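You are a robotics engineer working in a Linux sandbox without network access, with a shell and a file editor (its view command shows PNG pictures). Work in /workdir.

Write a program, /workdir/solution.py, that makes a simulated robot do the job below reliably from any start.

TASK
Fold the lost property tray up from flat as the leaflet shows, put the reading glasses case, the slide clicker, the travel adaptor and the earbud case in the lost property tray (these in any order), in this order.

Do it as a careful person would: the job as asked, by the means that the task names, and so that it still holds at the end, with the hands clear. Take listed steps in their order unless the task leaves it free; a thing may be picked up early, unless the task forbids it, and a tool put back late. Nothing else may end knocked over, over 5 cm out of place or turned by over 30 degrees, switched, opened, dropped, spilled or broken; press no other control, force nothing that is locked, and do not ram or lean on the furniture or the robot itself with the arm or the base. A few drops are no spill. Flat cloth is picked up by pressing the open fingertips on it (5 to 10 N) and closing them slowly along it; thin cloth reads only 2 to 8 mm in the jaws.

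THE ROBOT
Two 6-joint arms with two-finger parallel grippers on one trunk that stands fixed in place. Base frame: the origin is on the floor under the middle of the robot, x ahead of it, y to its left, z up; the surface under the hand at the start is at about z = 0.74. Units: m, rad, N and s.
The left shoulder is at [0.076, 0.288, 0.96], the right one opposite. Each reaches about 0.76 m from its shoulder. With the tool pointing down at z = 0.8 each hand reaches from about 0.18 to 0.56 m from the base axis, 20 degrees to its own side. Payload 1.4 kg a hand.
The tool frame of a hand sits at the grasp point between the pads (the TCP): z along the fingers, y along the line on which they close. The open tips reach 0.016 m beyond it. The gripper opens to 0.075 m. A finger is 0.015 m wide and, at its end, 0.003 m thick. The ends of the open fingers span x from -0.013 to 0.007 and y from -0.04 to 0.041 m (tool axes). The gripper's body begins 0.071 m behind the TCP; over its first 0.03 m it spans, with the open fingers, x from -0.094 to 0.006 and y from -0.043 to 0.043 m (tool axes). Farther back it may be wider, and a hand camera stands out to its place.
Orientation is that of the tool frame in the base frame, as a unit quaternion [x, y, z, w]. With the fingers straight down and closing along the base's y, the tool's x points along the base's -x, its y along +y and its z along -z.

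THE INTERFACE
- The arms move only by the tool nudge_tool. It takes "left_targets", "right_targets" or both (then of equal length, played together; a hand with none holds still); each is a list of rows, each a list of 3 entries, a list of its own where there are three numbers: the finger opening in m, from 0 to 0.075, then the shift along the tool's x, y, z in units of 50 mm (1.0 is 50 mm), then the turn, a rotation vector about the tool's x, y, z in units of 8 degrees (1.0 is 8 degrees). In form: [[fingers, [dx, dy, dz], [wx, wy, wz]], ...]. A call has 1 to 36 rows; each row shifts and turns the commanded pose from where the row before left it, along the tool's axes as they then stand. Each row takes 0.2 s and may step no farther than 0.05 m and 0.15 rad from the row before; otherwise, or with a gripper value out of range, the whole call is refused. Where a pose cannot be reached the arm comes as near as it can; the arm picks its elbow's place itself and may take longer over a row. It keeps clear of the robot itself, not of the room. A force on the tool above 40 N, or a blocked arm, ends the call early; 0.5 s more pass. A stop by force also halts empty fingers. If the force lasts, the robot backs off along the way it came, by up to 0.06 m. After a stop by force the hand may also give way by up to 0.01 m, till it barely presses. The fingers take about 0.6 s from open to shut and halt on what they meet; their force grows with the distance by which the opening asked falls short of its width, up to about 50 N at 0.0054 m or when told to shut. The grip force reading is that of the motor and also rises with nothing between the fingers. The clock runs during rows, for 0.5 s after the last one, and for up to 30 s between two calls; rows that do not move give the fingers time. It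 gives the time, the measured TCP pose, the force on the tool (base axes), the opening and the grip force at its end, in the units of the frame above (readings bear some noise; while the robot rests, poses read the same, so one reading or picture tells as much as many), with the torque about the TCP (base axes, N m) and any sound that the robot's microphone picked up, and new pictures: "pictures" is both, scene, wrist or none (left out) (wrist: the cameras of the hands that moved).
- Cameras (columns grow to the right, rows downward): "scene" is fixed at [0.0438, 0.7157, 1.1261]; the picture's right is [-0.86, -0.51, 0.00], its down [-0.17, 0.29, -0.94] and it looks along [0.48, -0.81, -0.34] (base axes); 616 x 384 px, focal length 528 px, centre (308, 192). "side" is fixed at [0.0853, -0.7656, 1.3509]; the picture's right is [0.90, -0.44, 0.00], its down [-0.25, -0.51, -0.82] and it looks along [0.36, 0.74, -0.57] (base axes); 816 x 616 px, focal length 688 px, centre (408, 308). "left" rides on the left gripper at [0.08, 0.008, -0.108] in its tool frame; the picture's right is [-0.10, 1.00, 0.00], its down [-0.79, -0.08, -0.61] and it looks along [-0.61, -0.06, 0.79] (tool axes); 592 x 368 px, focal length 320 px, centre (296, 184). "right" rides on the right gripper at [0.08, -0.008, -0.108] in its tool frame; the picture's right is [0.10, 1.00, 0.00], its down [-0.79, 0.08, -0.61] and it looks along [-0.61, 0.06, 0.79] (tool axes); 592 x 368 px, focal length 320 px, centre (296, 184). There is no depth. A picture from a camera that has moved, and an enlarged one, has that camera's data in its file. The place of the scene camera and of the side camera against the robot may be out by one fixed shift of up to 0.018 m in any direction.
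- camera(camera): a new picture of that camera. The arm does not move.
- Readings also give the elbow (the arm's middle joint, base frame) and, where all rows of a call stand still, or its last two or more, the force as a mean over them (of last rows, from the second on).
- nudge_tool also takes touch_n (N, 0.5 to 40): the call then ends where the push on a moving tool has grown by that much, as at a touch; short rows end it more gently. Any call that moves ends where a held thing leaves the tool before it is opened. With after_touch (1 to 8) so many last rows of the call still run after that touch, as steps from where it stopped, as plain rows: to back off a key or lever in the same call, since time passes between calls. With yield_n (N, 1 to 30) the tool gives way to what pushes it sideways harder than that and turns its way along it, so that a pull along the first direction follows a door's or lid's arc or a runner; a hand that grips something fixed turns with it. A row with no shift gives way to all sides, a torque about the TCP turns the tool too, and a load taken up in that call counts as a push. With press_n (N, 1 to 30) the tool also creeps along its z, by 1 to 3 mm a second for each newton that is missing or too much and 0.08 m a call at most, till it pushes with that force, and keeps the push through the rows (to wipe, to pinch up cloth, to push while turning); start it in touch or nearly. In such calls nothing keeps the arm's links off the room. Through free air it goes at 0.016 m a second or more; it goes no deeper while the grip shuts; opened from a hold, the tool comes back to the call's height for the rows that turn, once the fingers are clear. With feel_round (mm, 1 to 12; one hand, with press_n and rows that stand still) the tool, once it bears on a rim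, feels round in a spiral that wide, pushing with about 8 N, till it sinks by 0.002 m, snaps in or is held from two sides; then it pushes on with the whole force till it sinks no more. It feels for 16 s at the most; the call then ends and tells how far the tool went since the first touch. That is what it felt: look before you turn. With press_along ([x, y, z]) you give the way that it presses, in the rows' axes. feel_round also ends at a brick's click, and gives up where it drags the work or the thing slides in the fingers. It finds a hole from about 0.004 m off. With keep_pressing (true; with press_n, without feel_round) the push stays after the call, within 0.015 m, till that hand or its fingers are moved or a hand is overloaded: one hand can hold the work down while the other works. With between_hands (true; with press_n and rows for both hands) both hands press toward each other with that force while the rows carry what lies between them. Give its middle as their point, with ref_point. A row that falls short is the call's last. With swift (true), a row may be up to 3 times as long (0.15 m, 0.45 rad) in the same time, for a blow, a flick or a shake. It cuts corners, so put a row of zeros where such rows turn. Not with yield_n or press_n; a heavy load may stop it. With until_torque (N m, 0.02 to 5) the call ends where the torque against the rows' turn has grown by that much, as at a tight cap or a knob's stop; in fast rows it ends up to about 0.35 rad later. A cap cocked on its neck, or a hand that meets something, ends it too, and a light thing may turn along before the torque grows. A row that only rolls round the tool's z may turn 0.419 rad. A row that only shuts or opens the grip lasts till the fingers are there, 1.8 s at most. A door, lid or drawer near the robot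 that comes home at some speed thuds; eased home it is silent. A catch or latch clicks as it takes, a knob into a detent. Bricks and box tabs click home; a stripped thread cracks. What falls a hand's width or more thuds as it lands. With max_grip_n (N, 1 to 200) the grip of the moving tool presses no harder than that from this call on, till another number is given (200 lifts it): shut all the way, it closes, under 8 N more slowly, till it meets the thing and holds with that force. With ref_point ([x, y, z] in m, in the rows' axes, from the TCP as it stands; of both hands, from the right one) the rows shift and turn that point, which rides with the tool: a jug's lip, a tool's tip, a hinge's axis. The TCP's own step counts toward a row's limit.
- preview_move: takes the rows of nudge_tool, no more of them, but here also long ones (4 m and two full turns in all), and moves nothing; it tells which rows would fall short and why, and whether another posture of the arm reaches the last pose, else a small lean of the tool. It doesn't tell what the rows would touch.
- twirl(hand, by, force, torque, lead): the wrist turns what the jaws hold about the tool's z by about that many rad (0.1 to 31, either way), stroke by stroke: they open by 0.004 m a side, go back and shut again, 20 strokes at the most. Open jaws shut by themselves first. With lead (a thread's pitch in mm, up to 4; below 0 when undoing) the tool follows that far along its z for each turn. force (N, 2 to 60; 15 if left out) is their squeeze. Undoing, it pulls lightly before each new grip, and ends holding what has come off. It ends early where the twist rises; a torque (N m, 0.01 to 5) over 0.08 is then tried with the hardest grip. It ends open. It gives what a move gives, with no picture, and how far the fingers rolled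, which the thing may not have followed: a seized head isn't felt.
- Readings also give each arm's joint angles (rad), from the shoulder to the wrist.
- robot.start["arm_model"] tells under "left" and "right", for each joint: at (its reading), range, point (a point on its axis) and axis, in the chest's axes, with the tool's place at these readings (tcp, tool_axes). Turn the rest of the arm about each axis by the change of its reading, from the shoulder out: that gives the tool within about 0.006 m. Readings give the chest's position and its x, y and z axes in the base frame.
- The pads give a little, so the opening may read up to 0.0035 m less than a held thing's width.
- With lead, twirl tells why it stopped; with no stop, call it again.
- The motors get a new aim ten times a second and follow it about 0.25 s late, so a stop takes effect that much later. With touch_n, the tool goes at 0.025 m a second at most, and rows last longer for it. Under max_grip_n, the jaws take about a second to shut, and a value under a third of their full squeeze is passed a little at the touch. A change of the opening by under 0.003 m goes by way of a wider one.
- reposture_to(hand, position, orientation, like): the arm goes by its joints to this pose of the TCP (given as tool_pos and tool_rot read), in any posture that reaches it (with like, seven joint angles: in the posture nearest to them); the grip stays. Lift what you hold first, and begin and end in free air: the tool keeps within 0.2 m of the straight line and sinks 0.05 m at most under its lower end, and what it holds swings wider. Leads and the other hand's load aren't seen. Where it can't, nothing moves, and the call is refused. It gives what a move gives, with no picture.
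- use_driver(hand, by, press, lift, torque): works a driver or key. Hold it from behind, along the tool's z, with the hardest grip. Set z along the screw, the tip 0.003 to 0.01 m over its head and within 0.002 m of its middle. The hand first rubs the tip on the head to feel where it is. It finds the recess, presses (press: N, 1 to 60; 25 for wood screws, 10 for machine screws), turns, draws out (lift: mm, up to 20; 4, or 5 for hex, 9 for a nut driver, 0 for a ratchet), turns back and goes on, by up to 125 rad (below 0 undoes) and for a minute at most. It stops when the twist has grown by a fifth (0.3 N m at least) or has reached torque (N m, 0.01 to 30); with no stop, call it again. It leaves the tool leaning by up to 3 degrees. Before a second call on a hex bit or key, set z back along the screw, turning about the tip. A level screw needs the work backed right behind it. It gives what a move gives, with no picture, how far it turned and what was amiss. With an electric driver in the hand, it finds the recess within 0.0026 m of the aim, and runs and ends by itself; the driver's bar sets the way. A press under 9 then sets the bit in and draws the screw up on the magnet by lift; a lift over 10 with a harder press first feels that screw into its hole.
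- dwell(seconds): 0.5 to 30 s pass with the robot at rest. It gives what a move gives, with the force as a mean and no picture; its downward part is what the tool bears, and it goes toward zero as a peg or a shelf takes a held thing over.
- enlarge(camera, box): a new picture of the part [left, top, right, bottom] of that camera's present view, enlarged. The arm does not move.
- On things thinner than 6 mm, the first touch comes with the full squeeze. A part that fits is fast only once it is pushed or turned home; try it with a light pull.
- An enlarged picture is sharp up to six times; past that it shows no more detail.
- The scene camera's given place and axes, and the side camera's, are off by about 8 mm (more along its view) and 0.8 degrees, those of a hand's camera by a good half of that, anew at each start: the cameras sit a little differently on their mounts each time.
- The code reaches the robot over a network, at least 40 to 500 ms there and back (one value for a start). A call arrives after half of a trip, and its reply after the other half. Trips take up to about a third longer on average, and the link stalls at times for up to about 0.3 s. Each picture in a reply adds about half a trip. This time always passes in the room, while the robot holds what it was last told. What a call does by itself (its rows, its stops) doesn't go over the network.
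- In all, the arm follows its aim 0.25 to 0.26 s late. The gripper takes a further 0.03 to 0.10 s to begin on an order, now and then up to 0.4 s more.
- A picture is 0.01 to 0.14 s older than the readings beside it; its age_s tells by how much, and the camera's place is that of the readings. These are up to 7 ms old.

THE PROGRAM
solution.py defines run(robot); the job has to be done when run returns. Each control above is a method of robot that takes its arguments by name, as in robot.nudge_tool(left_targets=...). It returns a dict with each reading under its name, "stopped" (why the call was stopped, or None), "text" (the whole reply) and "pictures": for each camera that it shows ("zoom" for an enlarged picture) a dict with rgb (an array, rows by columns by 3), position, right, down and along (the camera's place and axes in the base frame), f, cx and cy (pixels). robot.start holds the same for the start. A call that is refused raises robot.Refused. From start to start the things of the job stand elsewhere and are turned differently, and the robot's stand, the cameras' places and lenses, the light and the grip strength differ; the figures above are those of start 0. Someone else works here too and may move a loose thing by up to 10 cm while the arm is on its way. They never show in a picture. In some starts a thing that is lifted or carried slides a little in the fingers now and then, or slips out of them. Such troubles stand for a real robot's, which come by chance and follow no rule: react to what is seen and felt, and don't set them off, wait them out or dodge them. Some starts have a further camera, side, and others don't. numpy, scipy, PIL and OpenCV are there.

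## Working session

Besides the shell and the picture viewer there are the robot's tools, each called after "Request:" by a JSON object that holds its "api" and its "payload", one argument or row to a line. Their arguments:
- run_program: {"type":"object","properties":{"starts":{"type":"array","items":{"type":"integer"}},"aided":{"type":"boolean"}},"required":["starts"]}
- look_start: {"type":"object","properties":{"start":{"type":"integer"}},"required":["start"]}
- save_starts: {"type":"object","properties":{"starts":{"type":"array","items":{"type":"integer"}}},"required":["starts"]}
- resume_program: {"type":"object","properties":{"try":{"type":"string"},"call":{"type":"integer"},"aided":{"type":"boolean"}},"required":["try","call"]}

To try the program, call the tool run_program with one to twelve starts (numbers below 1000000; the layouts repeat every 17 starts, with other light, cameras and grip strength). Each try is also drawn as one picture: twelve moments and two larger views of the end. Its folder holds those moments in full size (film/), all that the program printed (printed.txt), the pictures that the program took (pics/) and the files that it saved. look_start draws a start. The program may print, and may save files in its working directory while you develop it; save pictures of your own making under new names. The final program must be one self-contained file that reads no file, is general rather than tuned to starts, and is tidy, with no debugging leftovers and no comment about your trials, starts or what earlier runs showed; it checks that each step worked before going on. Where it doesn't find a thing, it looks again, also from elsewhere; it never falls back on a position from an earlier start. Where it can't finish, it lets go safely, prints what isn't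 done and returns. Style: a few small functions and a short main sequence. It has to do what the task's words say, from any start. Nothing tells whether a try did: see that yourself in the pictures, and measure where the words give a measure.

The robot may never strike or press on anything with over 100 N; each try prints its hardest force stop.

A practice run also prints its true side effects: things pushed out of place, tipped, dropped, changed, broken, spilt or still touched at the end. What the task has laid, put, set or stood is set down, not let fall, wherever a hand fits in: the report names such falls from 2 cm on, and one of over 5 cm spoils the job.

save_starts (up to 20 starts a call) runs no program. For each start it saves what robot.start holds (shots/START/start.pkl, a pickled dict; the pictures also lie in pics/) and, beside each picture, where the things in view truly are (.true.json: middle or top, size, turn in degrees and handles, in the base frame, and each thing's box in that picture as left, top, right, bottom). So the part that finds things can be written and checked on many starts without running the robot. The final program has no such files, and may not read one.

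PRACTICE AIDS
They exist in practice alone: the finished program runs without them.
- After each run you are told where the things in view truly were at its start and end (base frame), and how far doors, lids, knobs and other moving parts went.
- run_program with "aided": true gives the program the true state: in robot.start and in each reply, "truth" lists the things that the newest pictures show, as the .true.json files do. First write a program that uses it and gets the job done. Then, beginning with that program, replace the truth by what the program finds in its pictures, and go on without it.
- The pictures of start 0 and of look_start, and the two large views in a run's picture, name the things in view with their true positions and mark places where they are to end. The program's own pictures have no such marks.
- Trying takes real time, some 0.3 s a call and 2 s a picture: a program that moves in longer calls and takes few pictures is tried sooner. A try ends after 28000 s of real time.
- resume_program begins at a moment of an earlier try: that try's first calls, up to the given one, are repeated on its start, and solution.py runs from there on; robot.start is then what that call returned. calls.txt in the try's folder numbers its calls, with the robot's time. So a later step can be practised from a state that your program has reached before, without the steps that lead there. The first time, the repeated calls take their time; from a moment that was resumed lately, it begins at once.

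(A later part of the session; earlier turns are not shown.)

```bash
cd /workdir; ls; ls dev; wc -l dev/*.py; cat dev/vis.py
```

```text
dev
pics
runs
shots
solution.py
start0
b.sh
cal1.py
cal2.py
calout.pkl
col.py
core.py
dbg.py
dims.py
dry.py
e1.py
e10.py
e11.py
e12.py
e13.py
e14.py
e15.py
e16.py
e17.py
e18.py
e19.py
e2.py
e20.py
e21.py
e22.py
e23.py
e24.py
e25.py
e26.py
e27.py
e28.py
e29.py
e3.py
e4.py
e5.py
e6.py
e7.py
e8.py
e9.py
fold.py
kin.py
l.sh
lib0.py
m1.png
mont.py
reach.py
rect.py
summ.py
sv.py
t1.py
t2.py
t3.py
t4.py
t5.py
t6.py
t7.py
tips.py
top.py
trk.py
tt.py
vis.py
    14 dev/cal1.py
    35 dev/cal2.py
    24 dev/col.py
   193 dev/core.py
    61 dev/dbg.py
    14 dev/dims.py
    39 dev/dry.py
    24 dev/e1.py
    36 dev/e10.py
    23 dev/e11.py
    28 dev/e12.py
    37 dev/e13.py
    31 dev/e14.py
    25 dev/e15.py
    45 dev/e16.py
    86 dev/e17.py
    20 dev/e18.py
   111 dev/e19.py
    20 dev/e2.py
     7 dev/e20.py
    13 dev/e21.py
    35 dev/e22.py
    27 dev/e23.py
    27 dev/e24.py
    20 dev/e25.py
    21 dev/e26.py
    23 dev/e27.py
     8 dev/e28.py
     9 dev/e29.py
    13 dev/e3.py
    18 dev/e4.py
    17 dev/e5.py
    15 dev/e6.py
    18 dev/e7.py
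    28 dev/e8.py
    29 dev/e9.py
   155 dev/fold.py
    23 dev/kin.py
    67 dev/lib0.py
    16 dev/mont.py
    13 dev/reach.py
    10 dev/rect.py
    10 dev/summ.py
     5 dev/sv.py
    11 dev/t1.py
    36 dev/t2.py
    28 dev/t3.py
    14 dev/t4.py
     9 dev/t5.py
     8 dev/t6.py
     9 dev/t7.py
    44 dev/tips.py
    16 dev/top.py
    25 dev/trk.py
    15 dev/tt.py
   110 dev/vis.py
  1818 total
import numpy as np, cv2
from scipy.spatial.transform import Rotation as Rot
from scipy.ndimage import map_coordinates
def rv(v): return cv2.Rodrigues(np.array(v,float))[0]
def Rz(a): return rv([0,0,np.radians(a)])
TABLE=0.74; HALF=0.0015
def tray_panels():
    """name: (parent, hinge point, hinge axis, outline); flat blank, x across, y along, in m"""
    P={'floor':(None,(0,0),(0,0,1),[(76.5,-123.3),(76.5,123.3),(-76.5,123.3),(-76.5,-123.3)])}
    for a in(1,-1):
        P['wall',a]=('floor',(76.5*a,0),(0,-a,0),[(76.5*a,-120),(129.3*a,-120),(129.3*a,120),(76.5*a,120)])
        P['outer',a]=('floor',(0,123.3*a),(a,0,0),[(77.5,123.3*a),(77.5,176.3*a),(-77.5,176.3*a),(-77.5,123.3*a)])
        P['top',a]=(('outer',a),(0,176.3*a),(a,0,0),[(73.5,176.3*a),(73.3,183*a),(-73.3,183*a),(-73.5,176.3*a)])
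        P['inner',a]=(('top',a),(0,183*a),(a,0,0),[(x,y*a) for x,y in[(73.3,183),(70.2,233),(55,233),(54,236),(28,236),(27,233),(-27,233),(-28,236),(-54,236),(-55,233),(-70.2,233),(-73.3,183)]])
        for b in(1,-1):
            P['ear',a,b]=(('wall',a),(0,119.9*b),(b,0,0),[(x*a,y*b) for x,y in[(79.5,120),(127.5,120),(123.7,167),(111,191.3),(82.8,191.3),(79.5,188)]])
    out={}
    for k,(par,h,ax,poly) in P.items():
        poly=np.array(poly)/1000
        if cv2.contourArea(poly.astype(np.float32),True)<0: poly=poly[::-1]
        out[k]=(par,np.array([h[0]/1000,h[1]/1000,0]),np.array(ax,float),np.c_[poly,np.zeros(len(poly))])
    return out
PANELS=tray_panels(); NAMES=list(PANELS)
def edge_samples(step=0.005):
    S=[]
    for i,k in enumerate(NAMES):
        poly=PANELS[k][3]; loops=[poly]
        if k=='floor':
            for a in(1,-1):
                for b in(1,-1):
                    q=np.array([(24.5*a,114.3*b,0),(56*a,114.3*b,0),(56*a,118.8*b,0),(24.5*a,118.8*b,0)])/1000
                    loops.append(q if a*b<0 else q[::-1])
        for lp in loops[:1]:
            for p,q in zip(lp,np.roll(lp,-1,0)):
                L=np.linalg.norm(q-p); n=int(L/step); t=(q-p)/L
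                for s in(np.arange(n)+.5)/max(n,1): S.append([i,*(p+s*(q-p)),*t,t[1],-t[0],0])
    S=np.array(S); return S[:,0].astype(int),S[:,1:4],S[:,4:7],S[:,7:10]
SI,SP,ST,SN=edge_samples()
def frames(pose,ang):
    F={'floor':(Rz(pose[2]),np.array([pose[0],pose[1],TABLE+HALF]))}
    for k in NAMES[1:]:
        par,h,ax,_=PANELS[k]; R,t=F[par]; r=rv(ax*np.radians(ang.get(k,0)))
        F[k]=(R@r,t+R@(h-r@h))
    return np.array([F[k][0] for k in NAMES]),np.array([F[k][1] for k in NAMES])
def cam_of(pic): return np.array(pic['position']),np.array([pic['right'],pic['down'],pic['along']]).T
def proj(pic,cam,P):
    d=(P-cam[0])@cam[1]; z=np.maximum(d[...,2:],0.01)
    return d[...,:2]/z*pic['f']+[pic['cx']-.5,pic['cy']-.5]
def classify(rgb):
    im=cv2.GaussianBlur(rgb.astype(np.float32),(0,0),0.7)+3; L=np.log(im)
    rg=L[...,0]-L[...,1]; gb=L[...,1]-L[...,2]; v=im.max(2)
    w=(v>90)&(rg+gb<0.42)&(rg+gb>0.05)
    w0=(np.median(rg[w]),np.median(gb[w])) if w.sum()>2000 else (0.05,0.2)
    rg=rg-w0[0]; gb=gb-w0[1]
    card=(rg>0.08)&(rg<0.32)&(rg+gb>0.2)&(gb>0.08)&(v>42)
    table=(np.abs(rg)<0.09)&(np.abs(rg+gb)<=0.2)&(v>62)
    return card,table,np.log(rgb.astype(np.float32).sum(2)+30)
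def cover(pic,cam,Rs,ts,sc=1):
    H,W=pic['rgb'].shape[:2]; m=np.zeros((H,W),np.uint8)
    for k,R,t in zip(NAMES,Rs,ts):
        for s in(-HALF,0,HALF):
            cv2.fillPoly(m,[np.clip(proj(pic,cam,(PANELS[k][3]+[0,0,s])@R.T+t)*16,-3e5,3e5).round().astype(np.int32)],1,shift=4)
    return m
def points(Rs,ts,idx,side): return np.einsum('nij,nj->ni',Rs[SI[idx]],SP[idx]+side[:,None]*[0,0,HALF])+ts[SI[idx]]
def match(pic,cam,Rs,ts,reach):
    """silhouette samples of the model and where the picture has them"""
    if 'cls' not in pic: pic['cls']=classify(pic['rgb'])
    card,table,lum=pic['cls']; H,W=card.shape; idx=np.arange(len(SI)); one=np.ones(len(SI))
    a,b=proj(pic,cam,points(Rs,ts,idx,one)),proj(pic,cam,points(Rs,ts,idx,-one))
    P=points(Rs,ts,idx,0*one); m=proj(pic,cam,P)
    t=proj(pic,cam,P+0.002*np.einsum('nij,nj->ni',Rs[SI],ST))-m; o=proj(pic,cam,P+0.002*np.einsum('nij,nj->ni',Rs[SI],SN))-m
    n=np.c_[t[:,1],-t[:,0]]/(np.linalg.norm(t,axis=1)[:,None]+1e-9); n*=np.sign((n*o).sum(1))[:,None]
    side=np.sign(((a-b)*n).sum(1)); uv=np.where(side[:,None]>0,a,b)
    ok=(uv>2).all(1)&(uv[:,0]<W-3)&(uv[:,1]<H-3)&(((P-cam[0])@cam[1])[:,2]>0.04)
    cov=cover(pic,cam,Rs,ts)
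    for d in(2.5,5): ok&=map_coordinates(cov,(uv+d*n).T[::-1],order=0)==0
    idx,uv,n,side=idx[ok],uv[ok],n[ok],side[ok]
    w=max(3,reach//3); s=np.arange(-reach-w-3,reach+w+3); g=(uv[:,None]+s[None,:,None]*n[:,None]).transpose(2,0,1)[::-1]
    C,T=[np.cumsum(map_coordinates(x.astype(np.float32),g,order=0),1) for x in(card,table)]
    j=np.arange(w+3,len(s)-w-3)
    inn=(C[:,j-2]-C[:,j-2-w])/w; out=(T[:,j+w]-T[:,j])/w
    sc=np.minimum(inn,out)+0.2*(inn+out)-0.25*(T[:,j]-T[:,j-2])/2-0.15*np.abs(s[j])/reach
    best=sc.argmax(1); r=np.arange(len(idx)); good=np.minimum(inn,out)[r,best]>0.6
    fine=s[j[best]][:,None]+np.arange(-3,3.6,0.5)
    Lp=map_coordinates(lum,(uv[:,None]+fine[...,None]*n[:,None]).transpose(2,0,1)[::-1],order=1,mode='nearest')
    gr=np.maximum(np.diff(Lp,axis=1),0)**3+1e-12; d=(gr*(fine[:,1:]-0.25)).sum(1)/gr.sum(1)
    return idx[good],side[good],(uv+d[:,None]*n)[good],n[good],len(idx)
def fit(pics,model,x0,sigma,reaches=(40,25,12,6,4),mean=None,extra=lambda x:np.zeros(0)):
    """model(x) -> (Rs, ts, cams)"""
    x=np.array(x0,float); mean=x.copy() if mean is None else mean; sigma=np.array(sigma,float)
    for reach in reaches:
        Rs,ts,cams=model(x); M=[match(p,c,Rs,ts,reach) for p,c in zip(pics,cams)]
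        def res(x):
            Rs,ts,cams=model(x)
            return np.concatenate([((proj(p,c,points(Rs,ts,m[0],m[1]))-m[2])*m[3]).sum(1) for p,c,m in zip(pics,cams,M)])
        r=res(x); Jm=np.array([(res(x+0.01*sigma*e)-r)/0.01 for e in np.eye(len(x))]).T
        re=extra(x); Je=np.array([(extra(x+0.01*sigma*e)-re)/0.01 for e in np.eye(len(x))]).T
        d=np.zeros(len(x)); k=max(0.8,reach/6)
        for it in range(8):
            e=r+Jm@d; w=1/(1+(e/(k*(3 if it<2 else 1)))**2)/(2*k)**2
            A=Jm.T@(w[:,None]*Jm)+Je.T@Je+np.eye(len(x)); d=-np.linalg.solve(A,Jm.T@(w*r)+Je.T@re+(x-mean)/sigma)
        x=x+d*sigma
    e=res(x); return x,dict(n=len(e),inl=int((np.abs(e)<1.5).sum()),tot=sum(m[4] for m in M),rms=float(np.median(np.abs(e))) if len(e) else 9,sd=np.sqrt(np.diag(np.linalg.inv(A)))*sigma,M=M,A=A)
def draw(pic,cam,Rs,ts,M=None):
    im=np.clip(pic['rgb'][...,::-1]*1.3,0,255).astype(np.uint8).copy()
    for k,R,t in zip(NAMES,Rs,ts):
        cv2.polylines(im,[np.clip(proj(pic,cam,PANELS[k][3]@R.T+t)*16,-3e5,3e5).round().astype(np.int32)],True,(0,255,0),1,cv2.LINE_AA,shift=4)
    if M is not None:
        for p in M[2]: cv2.circle(im,tuple(p.round().astype(int)),1,(0,0,255),-1)
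    return im
```

```bash
cd /workdir; cat dev/core.py; cat dev/trk.py
```

```text
DOWN=np.diag([-1.,1,-1]); JOINTS=[0,1,3,4,5,6]
SAG=np.radians([0,0.1,0.05,0.75,1.0,0]); LAG=np.radians([0.14,0.28,0.15,0.25,0.18,0.24])
def turn(axis,a):
    x,y,z=axis; K=np.array([[0,-z,y],[z,0,-x],[-y,x,0]]); return np.eye(3)+np.sin(a)*K+(1-np.cos(a))*K@K
def rotvec(R): return Rot.from_matrix(R).as_rotvec()
def tool(yaw=0,tx=0,ty=0):
    """fingers down, camera looking along yaw, then leant so that the fingers point tx, ty degrees along x, y"""
    return rv(np.radians([ty,-tx,0]))@Rz(yaw)@DOWN
KP=np.array([76,76,76,10.5,10.5,11.]); FLEX=np.radians([0.1,0.1,0.05,0.75,1.0,0.5]); NOLOAD=np.zeros(6)
class Unreachable(Exception): pass
class Arm:
    def __init__(s,name,start):
        m=start['arm_model'][name]; s.name=name; s.side=1 if name=='left' else -1
        chest=np.array(start['chest position'])
        s.at=np.array(m['at'])[JOINTS]; s.lo,s.hi=np.array(m['range'])[JOINTS].T
        s.pts=np.array(m['point'])[JOINTS]+chest; ax=np.array(m['axis'])[JOINTS]; s.ax=ax/np.linalg.norm(ax,axis=1)[:,None]
        s.tcp=np.array(m['tcp'])+chest; s.axes=Rot.from_matrix(np.array(m['tool_axes']).T).as_matrix()
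        s.err=np.zeros(12); s.read(start); s.gap=min(0.075,s.width); s.sync()
    def fk(s,q):
        R,t,P,A=np.eye(3),np.zeros(3),[],[]
        for p,a,d in zip(s.pts,s.ax,q-s.at):
            P.append(R@p+t); A.append(R@a); r=turn(a,d); t=t+R@(p-r@p); R=R@r
        return R@s.tcp+t,R@s.axes,np.array(P),np.array(A)
    def ik(s,p,R,q):
        for _ in range(30):
            a,B,P,A=s.fk(q); e=np.r_[p-a,0.2*rotvec(R@B.T)]
            if e@e<1e-10: return q
            Jm=np.vstack([np.cross(A,a-P).T,0.2*A.T]); d=np.linalg.solve(Jm.T@Jm+1e-5*np.eye(6),Jm.T@e)
            q=q+d*min(1,0.4/np.abs(d).max())
        return None
    def sag(s,q):
        p,R,P,A=s.fk(q); tau=np.zeros(6)
        for c,m,j in(((P[1]+P[2])/2,1.4,2),((P[2]+P[3])/2,1.0,3),(P[4],0.8,4),(p+R@[-0.044,0,-0.11],0.9,6)):
            tau[:j]+=(A[:j]*np.cross(c-P[:j],[0,0,-9.8*m])).sum(1)
        return SAG*tau
    def read(s,r):
        n=s.name; s.seen=np.array(r[n+'_tool_pos']),Rot.from_quat(r[n+'_tool_rot']).as_matrix()
        q=np.array(r[n+'_joint angles'])[JOINTS]; k=s.ik(*s.seen,q); s.q=q if k is None else k
        s.width=r[n+'_finger_gap']; s.force=np.array(r[n+'_wrist_force'])
    def true(s):
        return s.fk(s.q+s.sag(s.q)+s.err[:6]-FLEX*KP*(s.qc+s.trim-s.q)*s.load.any())[:2]
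    def sync(s): s.cmd=s.seen; s.qc=s.q; s.trim=np.zeros(6); s.load=NOLOAD; s.goal=s.true()
    def torques(s,q,load):
        p,R,P,A=s.fk(q); return np.cross(A,p-P)@load[:3]+A@load[3:]
    def joints(s,p,R,q=None,margin=0.02,load=NOLOAD):
        q=s.ik(p,R,s.qc if q is None else q)
        if q is None: return None
        q=q-s.err[:6]-s.sag(q)+(1/KP+FLEX)*s.torques(q,load)
        return q if (q>s.lo+margin).all() and (q<s.hi-margin).all() else None
def between(a,b,f): return a[0]+f*(b[0]-a[0]),rv(f*rotvec(b[1]@a[1].T))@a[1]
STIFF=[]
class Rig:
    def __init__(s,robot):
        s.robot=robot; s.r=robot.start; s.left,s.right=s.arms=[Arm(n,robot.start) for n in('left','right')]
        s.pose=None; s.ang={}; s.truth={}; s.note(s.r)
    def note(s,r):
        for t in r.get('truth',[]): s.truth[t['name'].replace('lost property tray','').strip() or 'tray']=t
    def W(s,x,y,z): return np.array([s.pose[0],s.pose[1],TABLE])+Rz(s.pose[2])@[x,y,z]
    def local(s,p): return Rz(-s.pose[2])@(p-[s.pose[0],s.pose[1],TABLE])
    def at(s,x,y,z,R,gap=None,off=(0,0,0.016),push=(0,0,0),twist=(0,0,0)):
        T=Rz(s.pose[2]); R=T@R; F=T@push; return s.W(x,y,z)-R@off,R,gap,np.r_[F,T@twist+np.cross(R@off,F)]
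    def path(s,arm,ways,step,ang):
        a,g,q,la,out=arm.goal,arm.gap,arm.qc,arm.load,[]
        for w in ways:
            b=(a[0] if w[0] is None else np.array(w[0],float),a[1] if w[1] is None else w[1]); gg=g if w[2] is None else w[2]
            lb=w[3] if len(w)>3 else NOLOAD
            n=max(1,int(np.ceil(max(np.linalg.norm(lb-la)/5,np.linalg.norm(lb[3:]-la[3:])/0.4,np.linalg.norm(b[0]-a[0])/step,np.linalg.norm(rotvec(b[1]@a[1].T))/ang))))
            for i in range(1,n+1):
                q=arm.joints(*between(a,b,i/n),q,load=la+(lb-la)*i/n)
                if q is None: raise Unreachable(f'{arm.name} hand cannot reach {between(a,b,i/n)[0].round(3)}')
                out.append((q,gg))
            a,g,la=b,gg,lb
        return out,(a,la)
    def play(s,paths,hold=0,**kw):
        n=max(map(len,paths.values()))+hold; rows={}
        for arm,path in paths.items():
            rows[arm]=[]
            for q,g in path+path[-1:]*(n-len(path)):
                p,R=arm.cmd; arm.cmd=arm.fk(q+arm.trim)[:2]; arm.qc=q; arm.gap=g
                rows[arm].append([float(np.clip(g,0,0.075)),(R.T@(arm.cmd[0]-p)/0.05).round(6).tolist(),(rotvec(R.T@arm.cmd[1])/np.radians(8)).round(6).tolist()])
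        pics=kw.pop('pictures','none')
        for i in range(0,n,36):
            s.r=s.robot.nudge_tool(**{a.name+'_targets':r[i:i+36] for a,r in rows.items()},pictures=pics if i+36>=n else 'none',**kw); s.note(s.r)
            for a in s.arms: a.read(s.r); STIFF.append(np.r_[a.qc+a.trim-a.q,a.torques(a.q,np.r_[a.force,s.r[a.name+'_wrist_torque']])])
            short=[k for k in s.r if 'out of reach' in k or 'short' in k]
            for k in s.r:
                if 'sound' in k or 'heard' in k: print('SOUND',k,s.r[k])
            if s.r['stopped'] or short:
                print('STOP',(s.r['stopped'] or '').split('): ')[-1][:30],[s.r[k].split(':')[1][:34] for k in short])
                for a in paths: a.sync()
                return False
        return True
    def go(s,plans,step=0.03,ang=0.11,**kw):
        paths={}; goals={}
        for arm,w in plans.items(): paths[arm],goals[arm]=s.path(arm,[w] if isinstance(w,tuple) else w,step,ang)
        for arm in goals: arm.goal,arm.load=goals[arm]
        return s.play(paths,**kw)
    def swing(s,plans,**kw):
        """by the joints, through free air"""
        paths={}
        for arm,(p,R,g,*_) in plans.items():
            q=arm.joints(p,R)
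            if q is None: raise Unreachable(f'{arm.name} hand cannot reach {np.round(p,3)}')
            arm.trim=np.zeros(6); arm.load=NOLOAD; g=arm.gap if g is None else g
            for n in range(1,99):
                Q=[arm.qc+(q-arm.qc)*i/n for i in range(n+1)]; F=[arm.fk(k) for k in Q]
                if all(np.linalg.norm(a[0]-b[0])<0.038 and np.linalg.norm(rotvec(a[1].T@b[1]))<0.125 for a,b in zip(F,F[1:])): break
            paths[arm]=[(k,g) for k in Q[1:]]; arm.goal=np.array(p,float),R
        return s.play(paths,**kw)
    def settle(s,arms,tol=0.001,tries=3):
        for _ in range(tries):
            todo=[a for a in arms if np.linalg.norm(a.fk(a.q)[0]-a.fk(a.qc)[0])>tol]
            if not todo: break
            for a in todo: a.trim=np.clip(a.trim+a.qc-a.q,-0.012,0.012)
            s.play({a:[(a.qc,a.gap)] for a in todo})
    def shot(s,arm):
        r=s.r if arm.name in s.r.get('pictures',{}) else s.robot.camera(camera=arm.name); s.note(r)
        pic=r['pictures'][arm.name]; pic.update(arm=arm,q=arm.q,gap=arm.width,sag=arm.sag(arm.q),tool=arm.fk(arm.q)[:2]); return pic
def hand_cam(pic,err,slack=np.zeros(6)):
    """the true tool pose and camera pose of a hand's picture"""
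    p0,R0=pic['tool']; c,C=cam_of(pic); p,R=pic['arm'].fk(pic['q']+pic['sag']+err[:6]+slack)[:2]
    return (p,R),(p+R@(R0.T@(c-p0)+err[6:9]),R@rv(err[9:])@R0.T@C)
def find_tip(rgb,uv,w=45):
    x0,y0=int(uv[0]-w),int(uv[1]-w); v=rgb[y0:y0+2*w+15,x0:x0+2*w].max(2).astype(np.float32)
    v=cv2.resize(v,None,fx=3,fy=3,interpolation=cv2.INTER_LINEAR)
    n,lab=cv2.connectedComponents((v<62).astype(np.uint8)); low=lab[-1][lab[-1]>0]
    if not len(low): return None
    ys,xs=np.nonzero(lab==np.bincount(low).argmax()); top=ys.min()
    if top<9 or top>len(v)-30 or np.ptp(xs[ys<top+24])>45: return None
    cx=int(xs[ys<top+9].mean()); col=v[top-9:top+15,cx]; mid=(col[0]+col[-1])/2
    y=top-9+np.interp(-mid,-np.minimum.accumulate(col),np.arange(24))
    return np.array([x0+(xs[(ys>y+3)&(ys<y+9)].mean()-1)/3,y0+(y-1)/3])
def tip_marks(pics):
    out=[]
    for sg in(1,-1):
        P=np.array([0.0055,sg*(pics[0]['gap']/2+0.0015),0.0155]); p,R=pics[0]['tool']
        T=find_tip(np.percentile([k['rgb'] for k in pics],65,axis=0),proj(pics[0],cam_of(pics[0]),p+R@P))
        if T is not None and np.isfinite(T).all(): out.append((P,T))
    return out
def coarse_blank(pics,ang={},cams=None):
    cell=0.005; X,Y=np.meshgrid(np.arange(0,0.95,cell),np.arange(-0.65,0.65,cell),indexing='ij')
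    Rs,ts=frames(np.zeros(3),ang); polys=[PANELS[k][3]@R.T+t for k,R,t in zip(NAMES,Rs,ts)]
    P=np.stack([X,Y,0*X+np.vstack(polys)[:,2].mean()*0.6+0.4*TABLE],-1); vote=np.zeros(X.shape,np.float32)
    for pic in pics:
        card,table,_=classify(pic['rgb']); cam=hand_cam(pic,pic['err'])[1] if 'err' in pic else cam_of(pic); uv=proj(pic,cam,P).astype(np.float32)
        vote+=cv2.remap(card.astype(np.float32)-table,uv[...,0],uv[...,1],cv2.INTER_LINEAR)*((P-cam[0])@cam[1][:,2]>0.05)
    best=(-1e9,)
    for psi in range(-90,90,2):
        m=np.zeros((121,121),np.uint8)
        for k in polys: cv2.fillPoly(m,[((k@Rz(psi).T)[:,1::-1]/cell+60).round().astype(np.int32)],1)
        t=2*m.astype(np.float32)-cv2.dilate(m,np.ones((13,13),np.uint8))
        _,v,_,(j,i)=cv2.minMaxLoc(cv2.filter2D(vote,-1,t,borderType=cv2.BORDER_CONSTANT)); best=max(best,(v,X[i,j],Y[i,j],psi))
    return np.array(best[1:],float)
ERR_SD=np.r_[.008,.015,.015,.05,.035,.035,[.005]*3,[.009]*3]; SLACK_SD=np.radians([.15,.1,.1,.3,.3,.25])
def calibrate(g,pics):
    marks={a:tip_marks([p for p in pics if p['arm'] is a]) for a in g.arms}
    def part(x,p): i=3+12*g.arms.index(p['arm']); return x[i:i+12]
    def model(x):
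        return (*frames(x[:3],{}),[hand_cam(p,part(x,p),x[27+6*i:33+6*i] if len(x)>27 else 0)[1] for i,p in enumerate(pics)])
    def extra(x):
        out=[]
        for a in g.arms:
            p=next(k for k in pics if k['arm'] is a); (t,R),cam=hand_cam(p,part(x,p))
            out+=[(proj(p,cam,t+R@P)-uv)/0.7 for P,uv in marks[a]]
        return np.concatenate(out+[[]])
    sd=np.r_[.02,.02,4,ERR_SD,ERR_SD]; x0=np.r_[g.pose,np.zeros(24)]
    x,info=fit(pics,model,x0,sd,(45,45,30,20,12),extra=extra)
    pad=np.zeros(6*len(pics))
    x,info=fit(pics,model,np.r_[x,pad],np.r_[sd,np.tile(SLACK_SD,len(pics))],(8,4),np.r_[x0,pad],extra)
    g.pose=x[:3]
    for i,a in enumerate(g.arms): a.err=x[3+12*i:15+12*i]; a.goal=a.true()
    print('CAL',g.pose,info['inl'],info['tot'],round(info['rms'],2),[len(m) for m in marks.values()])
    return model(x)
def view(arm,target,dist,yaw,lean):
    """tool pose whose camera, lean degrees off straight down, has target in the clear part of its picture"""
    R=Rz(yaw)@rv([0,np.radians(20-lean),0])@DOWN
    return np.array(target)-R@(np.array([0.08,0,-0.108])+dist*np.array([-np.sin(0.35),0,np.cos(0.35)])),R,0.075
def home(arm): return np.array([0.27,0.3*arm.side,0.96]),DOWN,0.075
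def reachable_view(arm,target,dist,yaw,leans):
    for d in(dist,dist-0.03,dist-0.06):
        for lean in leans:
            v=view(arm,target,d,yaw,lean)
            if v[0][2]>TABLE+0.1 and v[0][0]>0.17 and arm.joints(*v[:2],arm.at,0.08) is not None: return v
def survey(g):
    g.pose=coarse_blank(list(g.robot.start['pictures'].values()))
    g.swing({a:home(a) for a in g.arms}); pics=[]
    for a in g.arms:
        for x,y,dist,yaw in((0,0.13,0.34,-5),(0,0.05,0.33,-45),(0,0.1,0.3,-85),(-0.03,0.17,0.26,-45),(0.04,0.17,0.26,10)):
            v=reachable_view(a,g.W(x,y*a.side,0),dist,yaw*a.side,(10,20,30,40,50))
            if v: g.swing({a:v},hold=2,pictures='wrist'); pics.append(g.shot(a))
        g.swing({a:home(a)})
    g.calpics=pics
    return calibrate(g,pics)
def bent(ang,joints,values):
    """the fold angles with each group of creases set to its value"""
    return {**ang,**{k:v for group,v in zip(joints,values) for k in group}}
def agreement(pics,cams,Rs,ts):
    """card pixels that the model explains, and pixels that speak against it"""
    yes=no=0
    for pic,cam in zip(pics,cams):
        card,table,_=pic['cls']; m=cover(pic,cam,Rs,ts); near=cv2.dilate(m,np.ones((31,31),np.uint8))>0; m=m>0
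        yes+=(card&m).sum(); no+=(table&m).sum()+(card&near&~m).sum()
    return yes,no
def refine(pics,pose,ang,joints=(),guesses=((),),spread=12,reaches=(30,18,9,4)):
    """fits the tray's pose and the named creases to hand pictures; the last picture fixes the frame"""
    loose=[(c,) for c in NAMES[1:] if not any(c in j for j in joints) and (ang.get(c,0)>5 or c[0]=='ear' and ang.get(('wall',c[1]),0)+50*any(('wall',c[1]) in j for j in joints)>40)]
    sds=[spread]*len(joints)+[4]*len(loose); joints=[*joints,*loose]
    n=len(joints); k=len(pics); base=[hand_cam(p,p['err']) for p in pics]
    def model(x):
        cams=[]
        for ((t,_),(c,C)),e in zip(base,x[3+n:].reshape(k,6)): r=rv(e[3:]); cams.append((t+e[:3]+r@(c-t),r@C))
        return (*frames(x[:3],bent(ang,joints,x[3:3+n])),cams)
    sd=np.r_[.015,.015,4,sds,[.006,.006,.005,.02,.02,.02]*(k-1),.0003,.0003,.004,.02,.02,.004]; best=None
    for guess in guesses:
        x,info=fit(pics,model,np.r_[pose,guess,[ang.get(c,0) for c, in loose],np.zeros(6*k)],sd,reaches)
        Rs,ts,cams=model(x); yes,no=agreement(pics,cams,Rs,ts); miss=no/(yes+1)
        if best is None or miss<best[0]: best=miss,x[:3],bent(ang,joints,x[3:3+n]),info,(Rs,ts,cams),x
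    return best
```

```bash
cd /workdir; cat dev/fold.py; cat dev/dbg.py; cat dev/e29.py; cat dev/b.sh dev/l.sh
```

```text
sin=lambda a:np.sin(np.radians(a)); cos=lambda a:np.cos(np.radians(a))
UP=np.array([0,0,1.])
def rise(g,A,dz,**kw): g.go({A:(A.goal[0]+[0,0,dz],A.goal[1],None)},**kw)
def tip(g,A,off):
    p,R=A.true(); return g.local(p+R@np.array(off))
class Edge:
    def __init__(s,g,A,hinge,out,key):
        s.g,s.A,s.hinge,s.out,s.key=g,A,np.array([*hinge,0]),np.array([*out,0.]),key
        s.yaw=-90*A.side if out[0] else 0; s.inner=-np.sign(tool(s.yaw)[:,1]@s.out)
    def __call__(s,d,z,roll,gap,w=None,down=0,M=0,inw=0):
        return s.g.at(*(s.hinge-d*s.out+z*UP),tool(s.yaw,*roll*s.out[:2]),gap,(0,s.inner*(gap if w is None else w)/2,0.016),-inw*s.out-down*UP,M*np.cross(s.out,UP))
    def depth(s): return (s.hinge-tip(s.g,s.A,(0,s.inner*s.A.width/2,0.016)))@s.out
    def brief(s): return brief(s.g,s.A,s.key)
def pinch(P,rest,top,N=25):
    g,A=P.g,P.A; flat=rest<4; d=min(0.065-0.053*cos(rest),0.03); r0=-4 if flat else -1
    B=lambda:f"{ang(g,P.key):.0f}/{A.width*1e3:.0f}/{g.r[A.name+'_grip_force']:.0f}"
    z=0.012+0.053*sin(max(rest,0)); g.go({A:P(d,z+0.01,r0,0.075)},max_grip_n=200); g.go({A:P(d,z,r0,0.075)},hold=1); g.settle([A]); g.go({A:P(d,0.009,r0,0.075)})
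    g.go({A:P(d,0.004,r0,0.075,down=12,M=-0.35*flat)}); anchor(P); L=[]
    if flat:
        g.go({A:lean(P,0,0.075,20,0.034)}); anchor(P)
        g.go({A:[lean(P,0,w,22,0.026,shift=(0.075-w)/4) for w in(0.07,0.065,0.0595)]},hold=1); anchor(P); L.append(B())
    g.go({A:lean(P,0,A.gap,N,0.01*flat)}); anchor(P)
    g.go({A:lean(P,0,0,N,0.008*flat,w=P.w if flat else d+0.053*cos(rest))},hold=3 if flat else 5,max_grip_n=13); anchor(P); L.append(B())
    r=0
    while r<top and A.width>0.02:
        rs=np.minimum(r+np.array([2.5,5,7.5,10]),top); r=rs[-1]
        ok=g.go({A:[lean(P,k,0,N-min(k/6,5),-0.005-0.0002*k,1,w=A.width) for k in rs]},ang=0.08,hold=1,max_grip_n=13+r/100); L.append(B())
        if not ok: break
        if A.width<0.045 and flat: break
    if rest>12 and A.width>0.001:
        for w in(0.03,0.012): g.go({A:lean(P,r,0,N-6,-0.015,1,w=min(w,A.width))},hold=3,max_grip_n=26); L.append('c'+B())
    if rest>12 and 0.001<A.width<0.02:
        g.go({A:P(0.003,0.003,r,0,0.002,16,0.6)},hold=2,max_grip_n=200); L.append(B())
        g.go({A:P(0.003,0.004,top,0,0.002,14,0.7)},hold=1); L.append('top'+B())
        g.go({A:[P(0.002,0.003,10,0,0.002,8,0.2),P(0.002,0.003,-8,0,0.002,4)]}); g.go({A:P(0.02,0.01,-5,0.05)},hold=2); rise(g,A,0.06)
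    else:
        anchor(P); g.go({A:lean(P,-r*0.3,0.075,N-10,w=0.07)},ang=0.13,hold=1,max_grip_n=200); anchor(P)
        g.go({A:lean(P,-r*0.4,0.075,4)}); anchor(P); g.go({A:(A.goal[0]+[0,0,0.05],A.goal[1],0.075)})
    return L
class Failed(Exception): pass
def photo(g,A,w):
    g.swing({A:w},hold=2,pictures='wrist'); pic=g.shot(A); pic['err']=A.err; return pic
def overview(g,A,x=0):
    for dist,lean in((0.31,45),(0.29,38),(0.27,30),(0.24,22)):
        for yaw in(-90,-75,-60,-40):
            w=view(A,g.W(x,0.15*A.side,0.02),dist,g.pose[2]+yaw*A.side,lean)
            if A.joints(*w[:2],A.at,0.08) is not None: return photo(g,A,w)
    return photo(g,A,home(A))
def observe(g,pics,joints=(),guesses=((),)):
    miss,pose,ang=refine(pics,g.pose,g.ang,joints,guesses)[:3]
    if miss>0.07:
        m,p,a=refine(pics,coarse_blank(pics,g.ang),g.ang,joints,guesses,reaches=(45,30,18,9,4))[:3]; print('SEARCH',round(miss,3),round(m,3))
        if m<miss: miss,pose,ang=m,p,a
    g.pose,g.ang=pose,ang; keepshots(g,pics)
    return miss
def glance(P,joint,guesses):
    g,A=P.g,P.A; wide=overview(g,A,P.hinge[0]/2); observe(g,[wide],[joint],[(k,) for k in guesses]); rest=g.ang[joint[0]]
    w=P(0.016,0.03+0.053*sin(max(rest,0)),0,0.075)
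    if A.joints(*w[:2]) is None or rest>64: return rest
    g.swing({A:P(0.03,0.08,6,0.075)})
    miss=observe(g,[wide,photo(g,A,w)],[joint],[(rest,)]); rest=g.ang[joint[0]]
    print(f'  seen {rest:.1f}/{ang(g,P.key):.1f} miss {miss:.3f}',g.pose.round(3),state(g).split('|')[1][:15]); return rest
def drag(g,A,target):
    """slides the tray under the open fingertips"""
    x=-0.1 if g.pose[0]>0.46 and g.ang.get(('wall',-1),0)<5 else 0; y=np.clip(0.06*A.side-g.pose[1]/2,-0.08,0.08); start=g.pose.copy()
    H=lambda z,n=0,f=(0,0):g.at(x,y,z,tool(-20*A.side),0.06,push=(*f,-n))
    g.swing({A:H(0.09)}); g.go({A:[H(0.012),H(0.003,9)]},step=0.02,max_grip_n=200); p,R=A.true()
    g.go({A:(p,R,0.06,H(0,10)[3])}); p,R=A.true(); p=g.local(p); R=Rz(-start[2])@R; ways=[]; d=target-start
    n=int(np.ceil(max(np.linalg.norm(d[:2])/0.03,abs(d[2])/8)))
    for i in range(1,n+1): g.pose=start+d*i/n; ways.append(g.at(*p,R,0.06,(0,0,0),(0,0,-10)))
    follow(g,A,ways[:-1],0.01,1); follow(g,A,ways[-1:],0.004,4)
    p,R=A.true(); g.go({A:(p,R,0.06)}); rise(g,A,0.09)
def centre(g,A,x):
    for _ in range(3):
        target=np.array([x,np.clip(g.pose[1],-0.04,0.04),0])
        if (np.abs(target-g.pose)<[0.011,0.02,5]).all(): return
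        drag(g,A,target); observe(g,[overview(g,A)]); print('drag',target,g.pose.round(3))
def wall(g,A,a):
    P=Edge(g,A,(a*0.0765,0.095*A.side),(a,0),'F' if a>0 else 'N'); x=0.385 if a>0 else 0.407
    for i in range(10):
        centre(g,A,x); rest=glance(P,[('wall',a)],(0,15,30,50,75)); top=62 if a>0 else 54
        if rest>64: print(P.key,'done',rest); return
        if (g.pose[0]-x)*a>0.013: continue
        while top>30 and A.joints(*P(0,0.003,top,0)[:2],load=P(0,0.003,top,0,0,14,0.7)[3]) is None: top-=2
        print(P.key,top,*pinch(P,rest,top-4*(rest<12)))
    raise Failed('wall')
def prebend(g,A):
    b=A.side; k='L' if b>0 else 'R'; P=Edge(g,A,(0,b*0.18),(0,b),'i'+k)
    for i in range(5):
        if glance(P,[('inner',b)],(0,12))>6: break
        print(P.key,*pinch(P,0,38))
    else: raise Failed('prebend')
    rise(g,A,0.06); g.swing({A:home(A)})
def hold(g,B,x,y,n=18,f=(0,0)):
    H=lambda z,n=0,f=(0,0):g.at(x,y,z,tool(0,5,-12*B.side),0.004,push=(*f,-n))
    g.swing({B:H(0.1)}); g.go({B:[H(0.012),H(0.003,n,f)]},step=0.02); return H
def ear(g,A,a,top=150):
    b=A.side; key='e'+('F' if a>0 else 'N')+('L' if b>0 else 'R'); w=max(g.ang['wall',a],50); l=0.055
    def P(phi,gap,z=0.03,out=0):
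        yaw=b*(90-phi) if a<0 else -b*(90-phi)
        return g.at(a*(0.0765+out-l*sin(phi)),b*(0.12+l*cos(phi)),z,tool(np.clip(yaw*b,-100,78)*b),gap)
    out=0.038*cos(w)/sin(w)
    g.swing({A:P(0,0.05,0.12,out)},hold=1,pictures='both'); peek(g,A,'ear')
    g.go({A:P(0,0.05,0.03,out)},hold=1); g.go({A:P(8,0,0.03,out/2)},hold=4); L=[brief(g,A,key)]
    for ps in((25,45,65,85),(105,120,135,top)): g.go({A:[P(p,0) for p in ps]},ang=0.13); L.append(brief(g,A,key))
    g.go({A:[P(p,0) for p in(130,110,88)]},ang=0.13); g.go({A:P(88,0.03,0.03,out/2)},hold=1); g.go({A:P(88,0.03,0.11)},pictures='both'); peek(g,A,'ear2')
    print(key,' '.join(L),'->',ang(g,key)); g.ang['ear',a,b]=75
def follow(g,A,ways,tol=0.0025,tries=3,cap=6,log=None):
    """through the waypoints, pushing more or less till the hand is at each"""
    bias=np.zeros(6)
    for p,R,gap,load in ways:
        for k in range(tries):
            g.go({A:(p,R,gap,load+bias)},step=0.015); miss=p-A.true()[0]
            t,_,P,X=A.fk(A.q); J=np.cross(X,t-P).T
            bias[:3]=np.clip(bias[:3]+0.7*np.linalg.solve(J/KP@J.T,miss),-cap,cap)
            if np.linalg.norm(miss)<tol: break
        if log: log(k,bias)
def end(g,A):
    b=A.side; ks=[k+('L' if b>0 else 'R') for k in'oti']
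    off=lambda gap:(0,-b*(gap/2+0.0015),0.016)
    def P(u,z,lean,gap,inw=0,down=0): return g.at(0,b*(0.1233+u/1e3),z/1e3,tool(0,0,-b*lean),gap/1e3,off(gap/1e3),(0,-b*inw,-down))
    def S(k='',bias=np.zeros(6)):
        q=tip(g,A,off(A.width))*1e3; f=Rz(-g.pose[2])@bias[:3]
        print(f' {k} ({b*q[1]-123.3:.0f},{q[2]:.0f}) g{A.width*1e3:.0f} b({-b*f[1]:.1f},{-f[2]:.1f})',[round(ang(g,k)) for k in ks],[round(ang(g,k)) for k in('F','N','eF'+ks[0][1],'eN'+ks[0][1])])
    g.swing({A:P(70,120,0,75)},hold=1,pictures='both'); peek(g,A,'end')
    g.go({A:[P(124,60,15,4),P(124,12,15,4)]})
    follow(g,A,[P(*w) for w in((120,4,15,4),(102,4,15,4,1),(92,24,15,4,1.5,-1),(70,55,20,4,2.3,-1),(38,76,30,20,3.3,0),(8,81,40,48,3.6,2),(-18,76,42,48,3.5,4),(-34,72,42,48,5,5),
        (-36,57,25,41,4.7,6),(-33,38,8,36,6,6),(-26,24,0,28,2,4.5))],log=S)
    zoom(g,g.W(0,0.12*b,0.04),0.15,'rolled','side' if b<0 else 'scene')
    g.go({A:P(-11,20,0,0,0,3)[:2]+(0,P(-11,20,0,0,0,3)[3])},hold=5,max_grip_n=20); S('pinch')
    g.go({A:P(-5,16,0,0,0,14)},hold=2); S('press')
    g.go({A:P(-25,22,0,40)},hold=2,max_grip_n=200); S('open'); g.go({A:P(-25,120,0,40)},hold=1,pictures='both'); peek(g,A,'locked'); print(state(g))
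    zoom(g,g.W(0,0.12*b,0.04),0.15,'done','side' if b<0 else 'scene')
def ears(g):
    L,R=g.arms
    for A,B in((L,R),(R,L)):
        print('look',observe(g,[overview(g,A)]),g.pose); g.swing({A:home(A)}); H=hold(g,B,0,B.side*(0.11 if A is L else 0.16))
        for a in(-1,1):
            try: ear(g,A,a)
            except Unreachable as e: print(e)
        g.go({B:H(0.1)}); g.swing({a:home(a) for a in g.arms})
def ends(g):
    L,R=g.arms
    for A,B in((L,R),(R,L)):
        H=hold(g,B,0,0.06*B.side,18,(0,2*A.side))
        try: end(g,A)
        except Unreachable as e: print(e)
        g.go({B:H(0.1)}); g.swing({a:home(a) for a in g.arms})
def anchor(P):
    p,R=P.A.true(); P.base=p+R@[0,P.inner*P.A.width/2,0.016],R; P.w=P.A.width
def lean(P,roll,gap,down,at=0,inw=0,w=None,shift=0):
    """from the anchored pose: rolled about the inner tip, pressing at a point that far outside it"""
    out=Rz(P.g.pose[2])@P.out; axis=np.cross(out,UP); I,R0=P.base; R=rv(axis*np.radians(roll))@R0
    off=np.array([0,P.inner*(P.w if w is None else w)/2,0.016]); F=-inw*out-down*UP
    return I+shift*out-R@off,R,gap,np.r_[F,np.cross(R@off+at*out,F)]
import pickle
from PIL import Image
np.set_printoptions(precision=4,suppress=True,linewidth=200)
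LOG=open('log.txt','w')
def print(*a): LOG.write(' '.join(map(str,a))+'\n'); LOG.flush()
def tkey(g,k):
    flip=(g.truth['tray']['yaw']-g.pose[2])%360>180; w=k.split()
    a={'back':'N','front':'F'} if not flip else {'back':'F','front':'N'}; b={'right':'L','left':'R'} if not flip else {'right':'R','left':'L'}
    if w[-1]=='ear': return 'e'+a[w[1]]+b[w[0]]
    if len(w)==2: return a[w[0]]
    return {'outer':'o','wall':'t','inner':'i'}[w[1]]+b[w[0]]
def state(g):
    t=g.truth['tray']; d=g.local(np.array(t['centre']))*1000
    return ' '.join(sorted(f"{tkey(g,k)}={t['now']:.1f}" for k,t in g.truth.items() if 'now' in t and abs(t['now'])>0.25))+f" | tray {d[0]:.0f},{d[1]:.0f},{d[2]:.0f} {(t['yaw']-g.pose[2])%180-90:.0f} tilt {t['tilt']}"
def show(g,a,tag='',off=(0,0,0.016)):
    p,R=a.true(); f=lambda p,R:(g.local(p+R@np.array(off))*1000).round(0).astype(int)
    print(tag,a.name[0],'tip',f(p,R),'aim',f(*a.goal),'gap',round(a.width*1000),'|',state(g))
def zoom(g,P,half,name,cam='scene'):
    c=g.robot.start['pictures'][cam]; H,W=c['rgb'].shape[:2]; u,v=proj(c,cam_of(c),np.array(P)); w=half*c['f']/((P-c['position'])@c['along']); h=w*H/W
    r=g.robot.enlarge(camera=cam,box=[int(max(0,u-w)),int(max(0,v-h)),int(min(W,u+w)),int(min(H,v+h))]); g.note(r)
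    Image.fromarray(r['pictures']['zoom']['rgb']).save(f'z{len(ZN):02d}_{name}.png'); ZN.append(1)
def snap(g,a,name):
    pic=g.shot(a); Image.fromarray(pic['rgb']).save(f'z{len(ZN):02d}_{name}.png'); ZN.append(1); return pic
ZN=[]
def keep(pic): return {k:(v.name if k=='arm' else v) for k,v in pic.items() if k!='cls'}
def refit(g):
    "aided: follow the blank's true movement"
    t=g.truth['tray']; now=np.r_[t['centre'][:2],t['yaw']%180-90]
    if hasattr(g,'t0'): g.pose=g.pose+now-g.t0
    g.t0=now
def sh(g,A,t):
    p,R=A.true(); print(t,[(g.local(p+R@[0,k*A.width/2,0.016])*1000).round().astype(int).tolist() for k in(1,-1)],round(A.width*1e3,1),g.r[A.name+'_grip_force'],(Rz(-g.pose[2])@A.force).round().astype(int),state(g))
def ang(g,key):
    if key not in [tkey(g,k) for k,t in g.truth.items() if "now" in t]: return 0
    return next(t['now'] for k,t in g.truth.items() if 'now' in t and tkey(g,k)==key)
def brief(g,A,key):
    f=Rz(-g.pose[2])@A.force
    return f"{ang(g,key):.0f}°/{A.width*1e3:.0f}mm/{g.r[A.name+'_grip_force']:.0f}N/({f[0]:.0f},{f[1]:.0f},{f[2]:.0f})"
SHOTS=[]
def peek(g,A,tag):
    "aided stand-in for the camera: keeps the picture and the truth"
    return
    k=keep(pic); k.update(tag=tag,err=A.err,pose=g.pose.copy(),ang={tkey(g,n):t['now'] for n,t in g.truth.items() if 'now' in t}); SHOTS.append(k)
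    pickle.dump(SHOTS,open('shots.pkl','wb'))
def tipzoom(g,A,name):
    r=g.robot.enlarge(camera=A.name,box=[166,60,426,222]); g.note(r)
    Image.fromarray(r['pictures']['zoom']['rgb']).save(f'z{len(ZN):02d}_{name}.png'); ZN.append(1)
class Count:
    def __init__(s,robot): s.robot=robot; s.n=0; s.start=robot.start; s.Refused=robot.Refused
    def __getattr__(s,k):
        def f(**kw): s.n+=1; return getattr(s.robot,k)(**kw)
        return f
def ckpt(g,name):
    d={k:v for k,v in g.__dict__.items() if k in('pose','t0','ang','truth')}; st=g.robot.start
    pickle.dump((d,[a.__dict__ for a in g.arms],{k:v for k,v in st.items()}),open(name+'.pkl','wb')); print('CKPT',name,g.robot.n)
def resume(robot,path):
    d,arms,st=pickle.load(open(path,'rb')); robot=Count(robot); now=robot.start; robot.start=st; g=Rig(robot); g.__dict__.update(d)
    for a,k in zip(g.arms,arms): a.__dict__.update(k); a.read(now)
    return g
def keepshots(g,pics):
    SHOTS.append(([keep(p) for p in pics],g.pose.copy(),dict(g.ang),{tkey(g,n):t['now'] for n,t in g.truth.items() if 'now' in t})); pickle.dump(SHOTS,open('shots.pkl','wb'))
def run(robot):
    g=Rig(Count(robot)); survey(g); L,R=g.arms; ckpt(g,'cal')
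    try:
        A=L if g.pose[1]>0 else R; centre(g,A,0.39); g.swing({A:home(A)})
        for H in g.arms: prebend(g,H)
        A=L if g.pose[1]>0 else R
        for a in(1,-1): wall(g,A,a)
        g.swing({A:home(A)}); ckpt(g,'walls'); ears(g); print(state(g)); ckpt(g,'ears'); zoom(g,g.W(0,0,0.04),0.25,'ears','scene')
    except (Unreachable,Failed) as e: print(e)
#!/bin/bash
cd /workdir; cat dev/vis.py dev/core.py dev/trk.py dev/dbg.py dev/fold.py dev/$1.py > solution.py; shift
for s in "$@"; do python3 dev/dry.py $s 2>&1 | tail -8 | cut -c1-200; done
#!/bin/bash
cd /workdir; R=$(ls -d runs/* | tail -1); [ -n "$3" ] && R=$(ls -d runs/*_start$3 | tail -1); echo $R; cut -c1-${W:-220} $R/log.txt; tail -5 $R/printed.txt; rm -f dev/m1.png; ls $R/z*.png >/dev/null 2>&1 && python3 dev/mont.py dev/m1.png ${1:-4} ${2:-400} $R/z*.png
```

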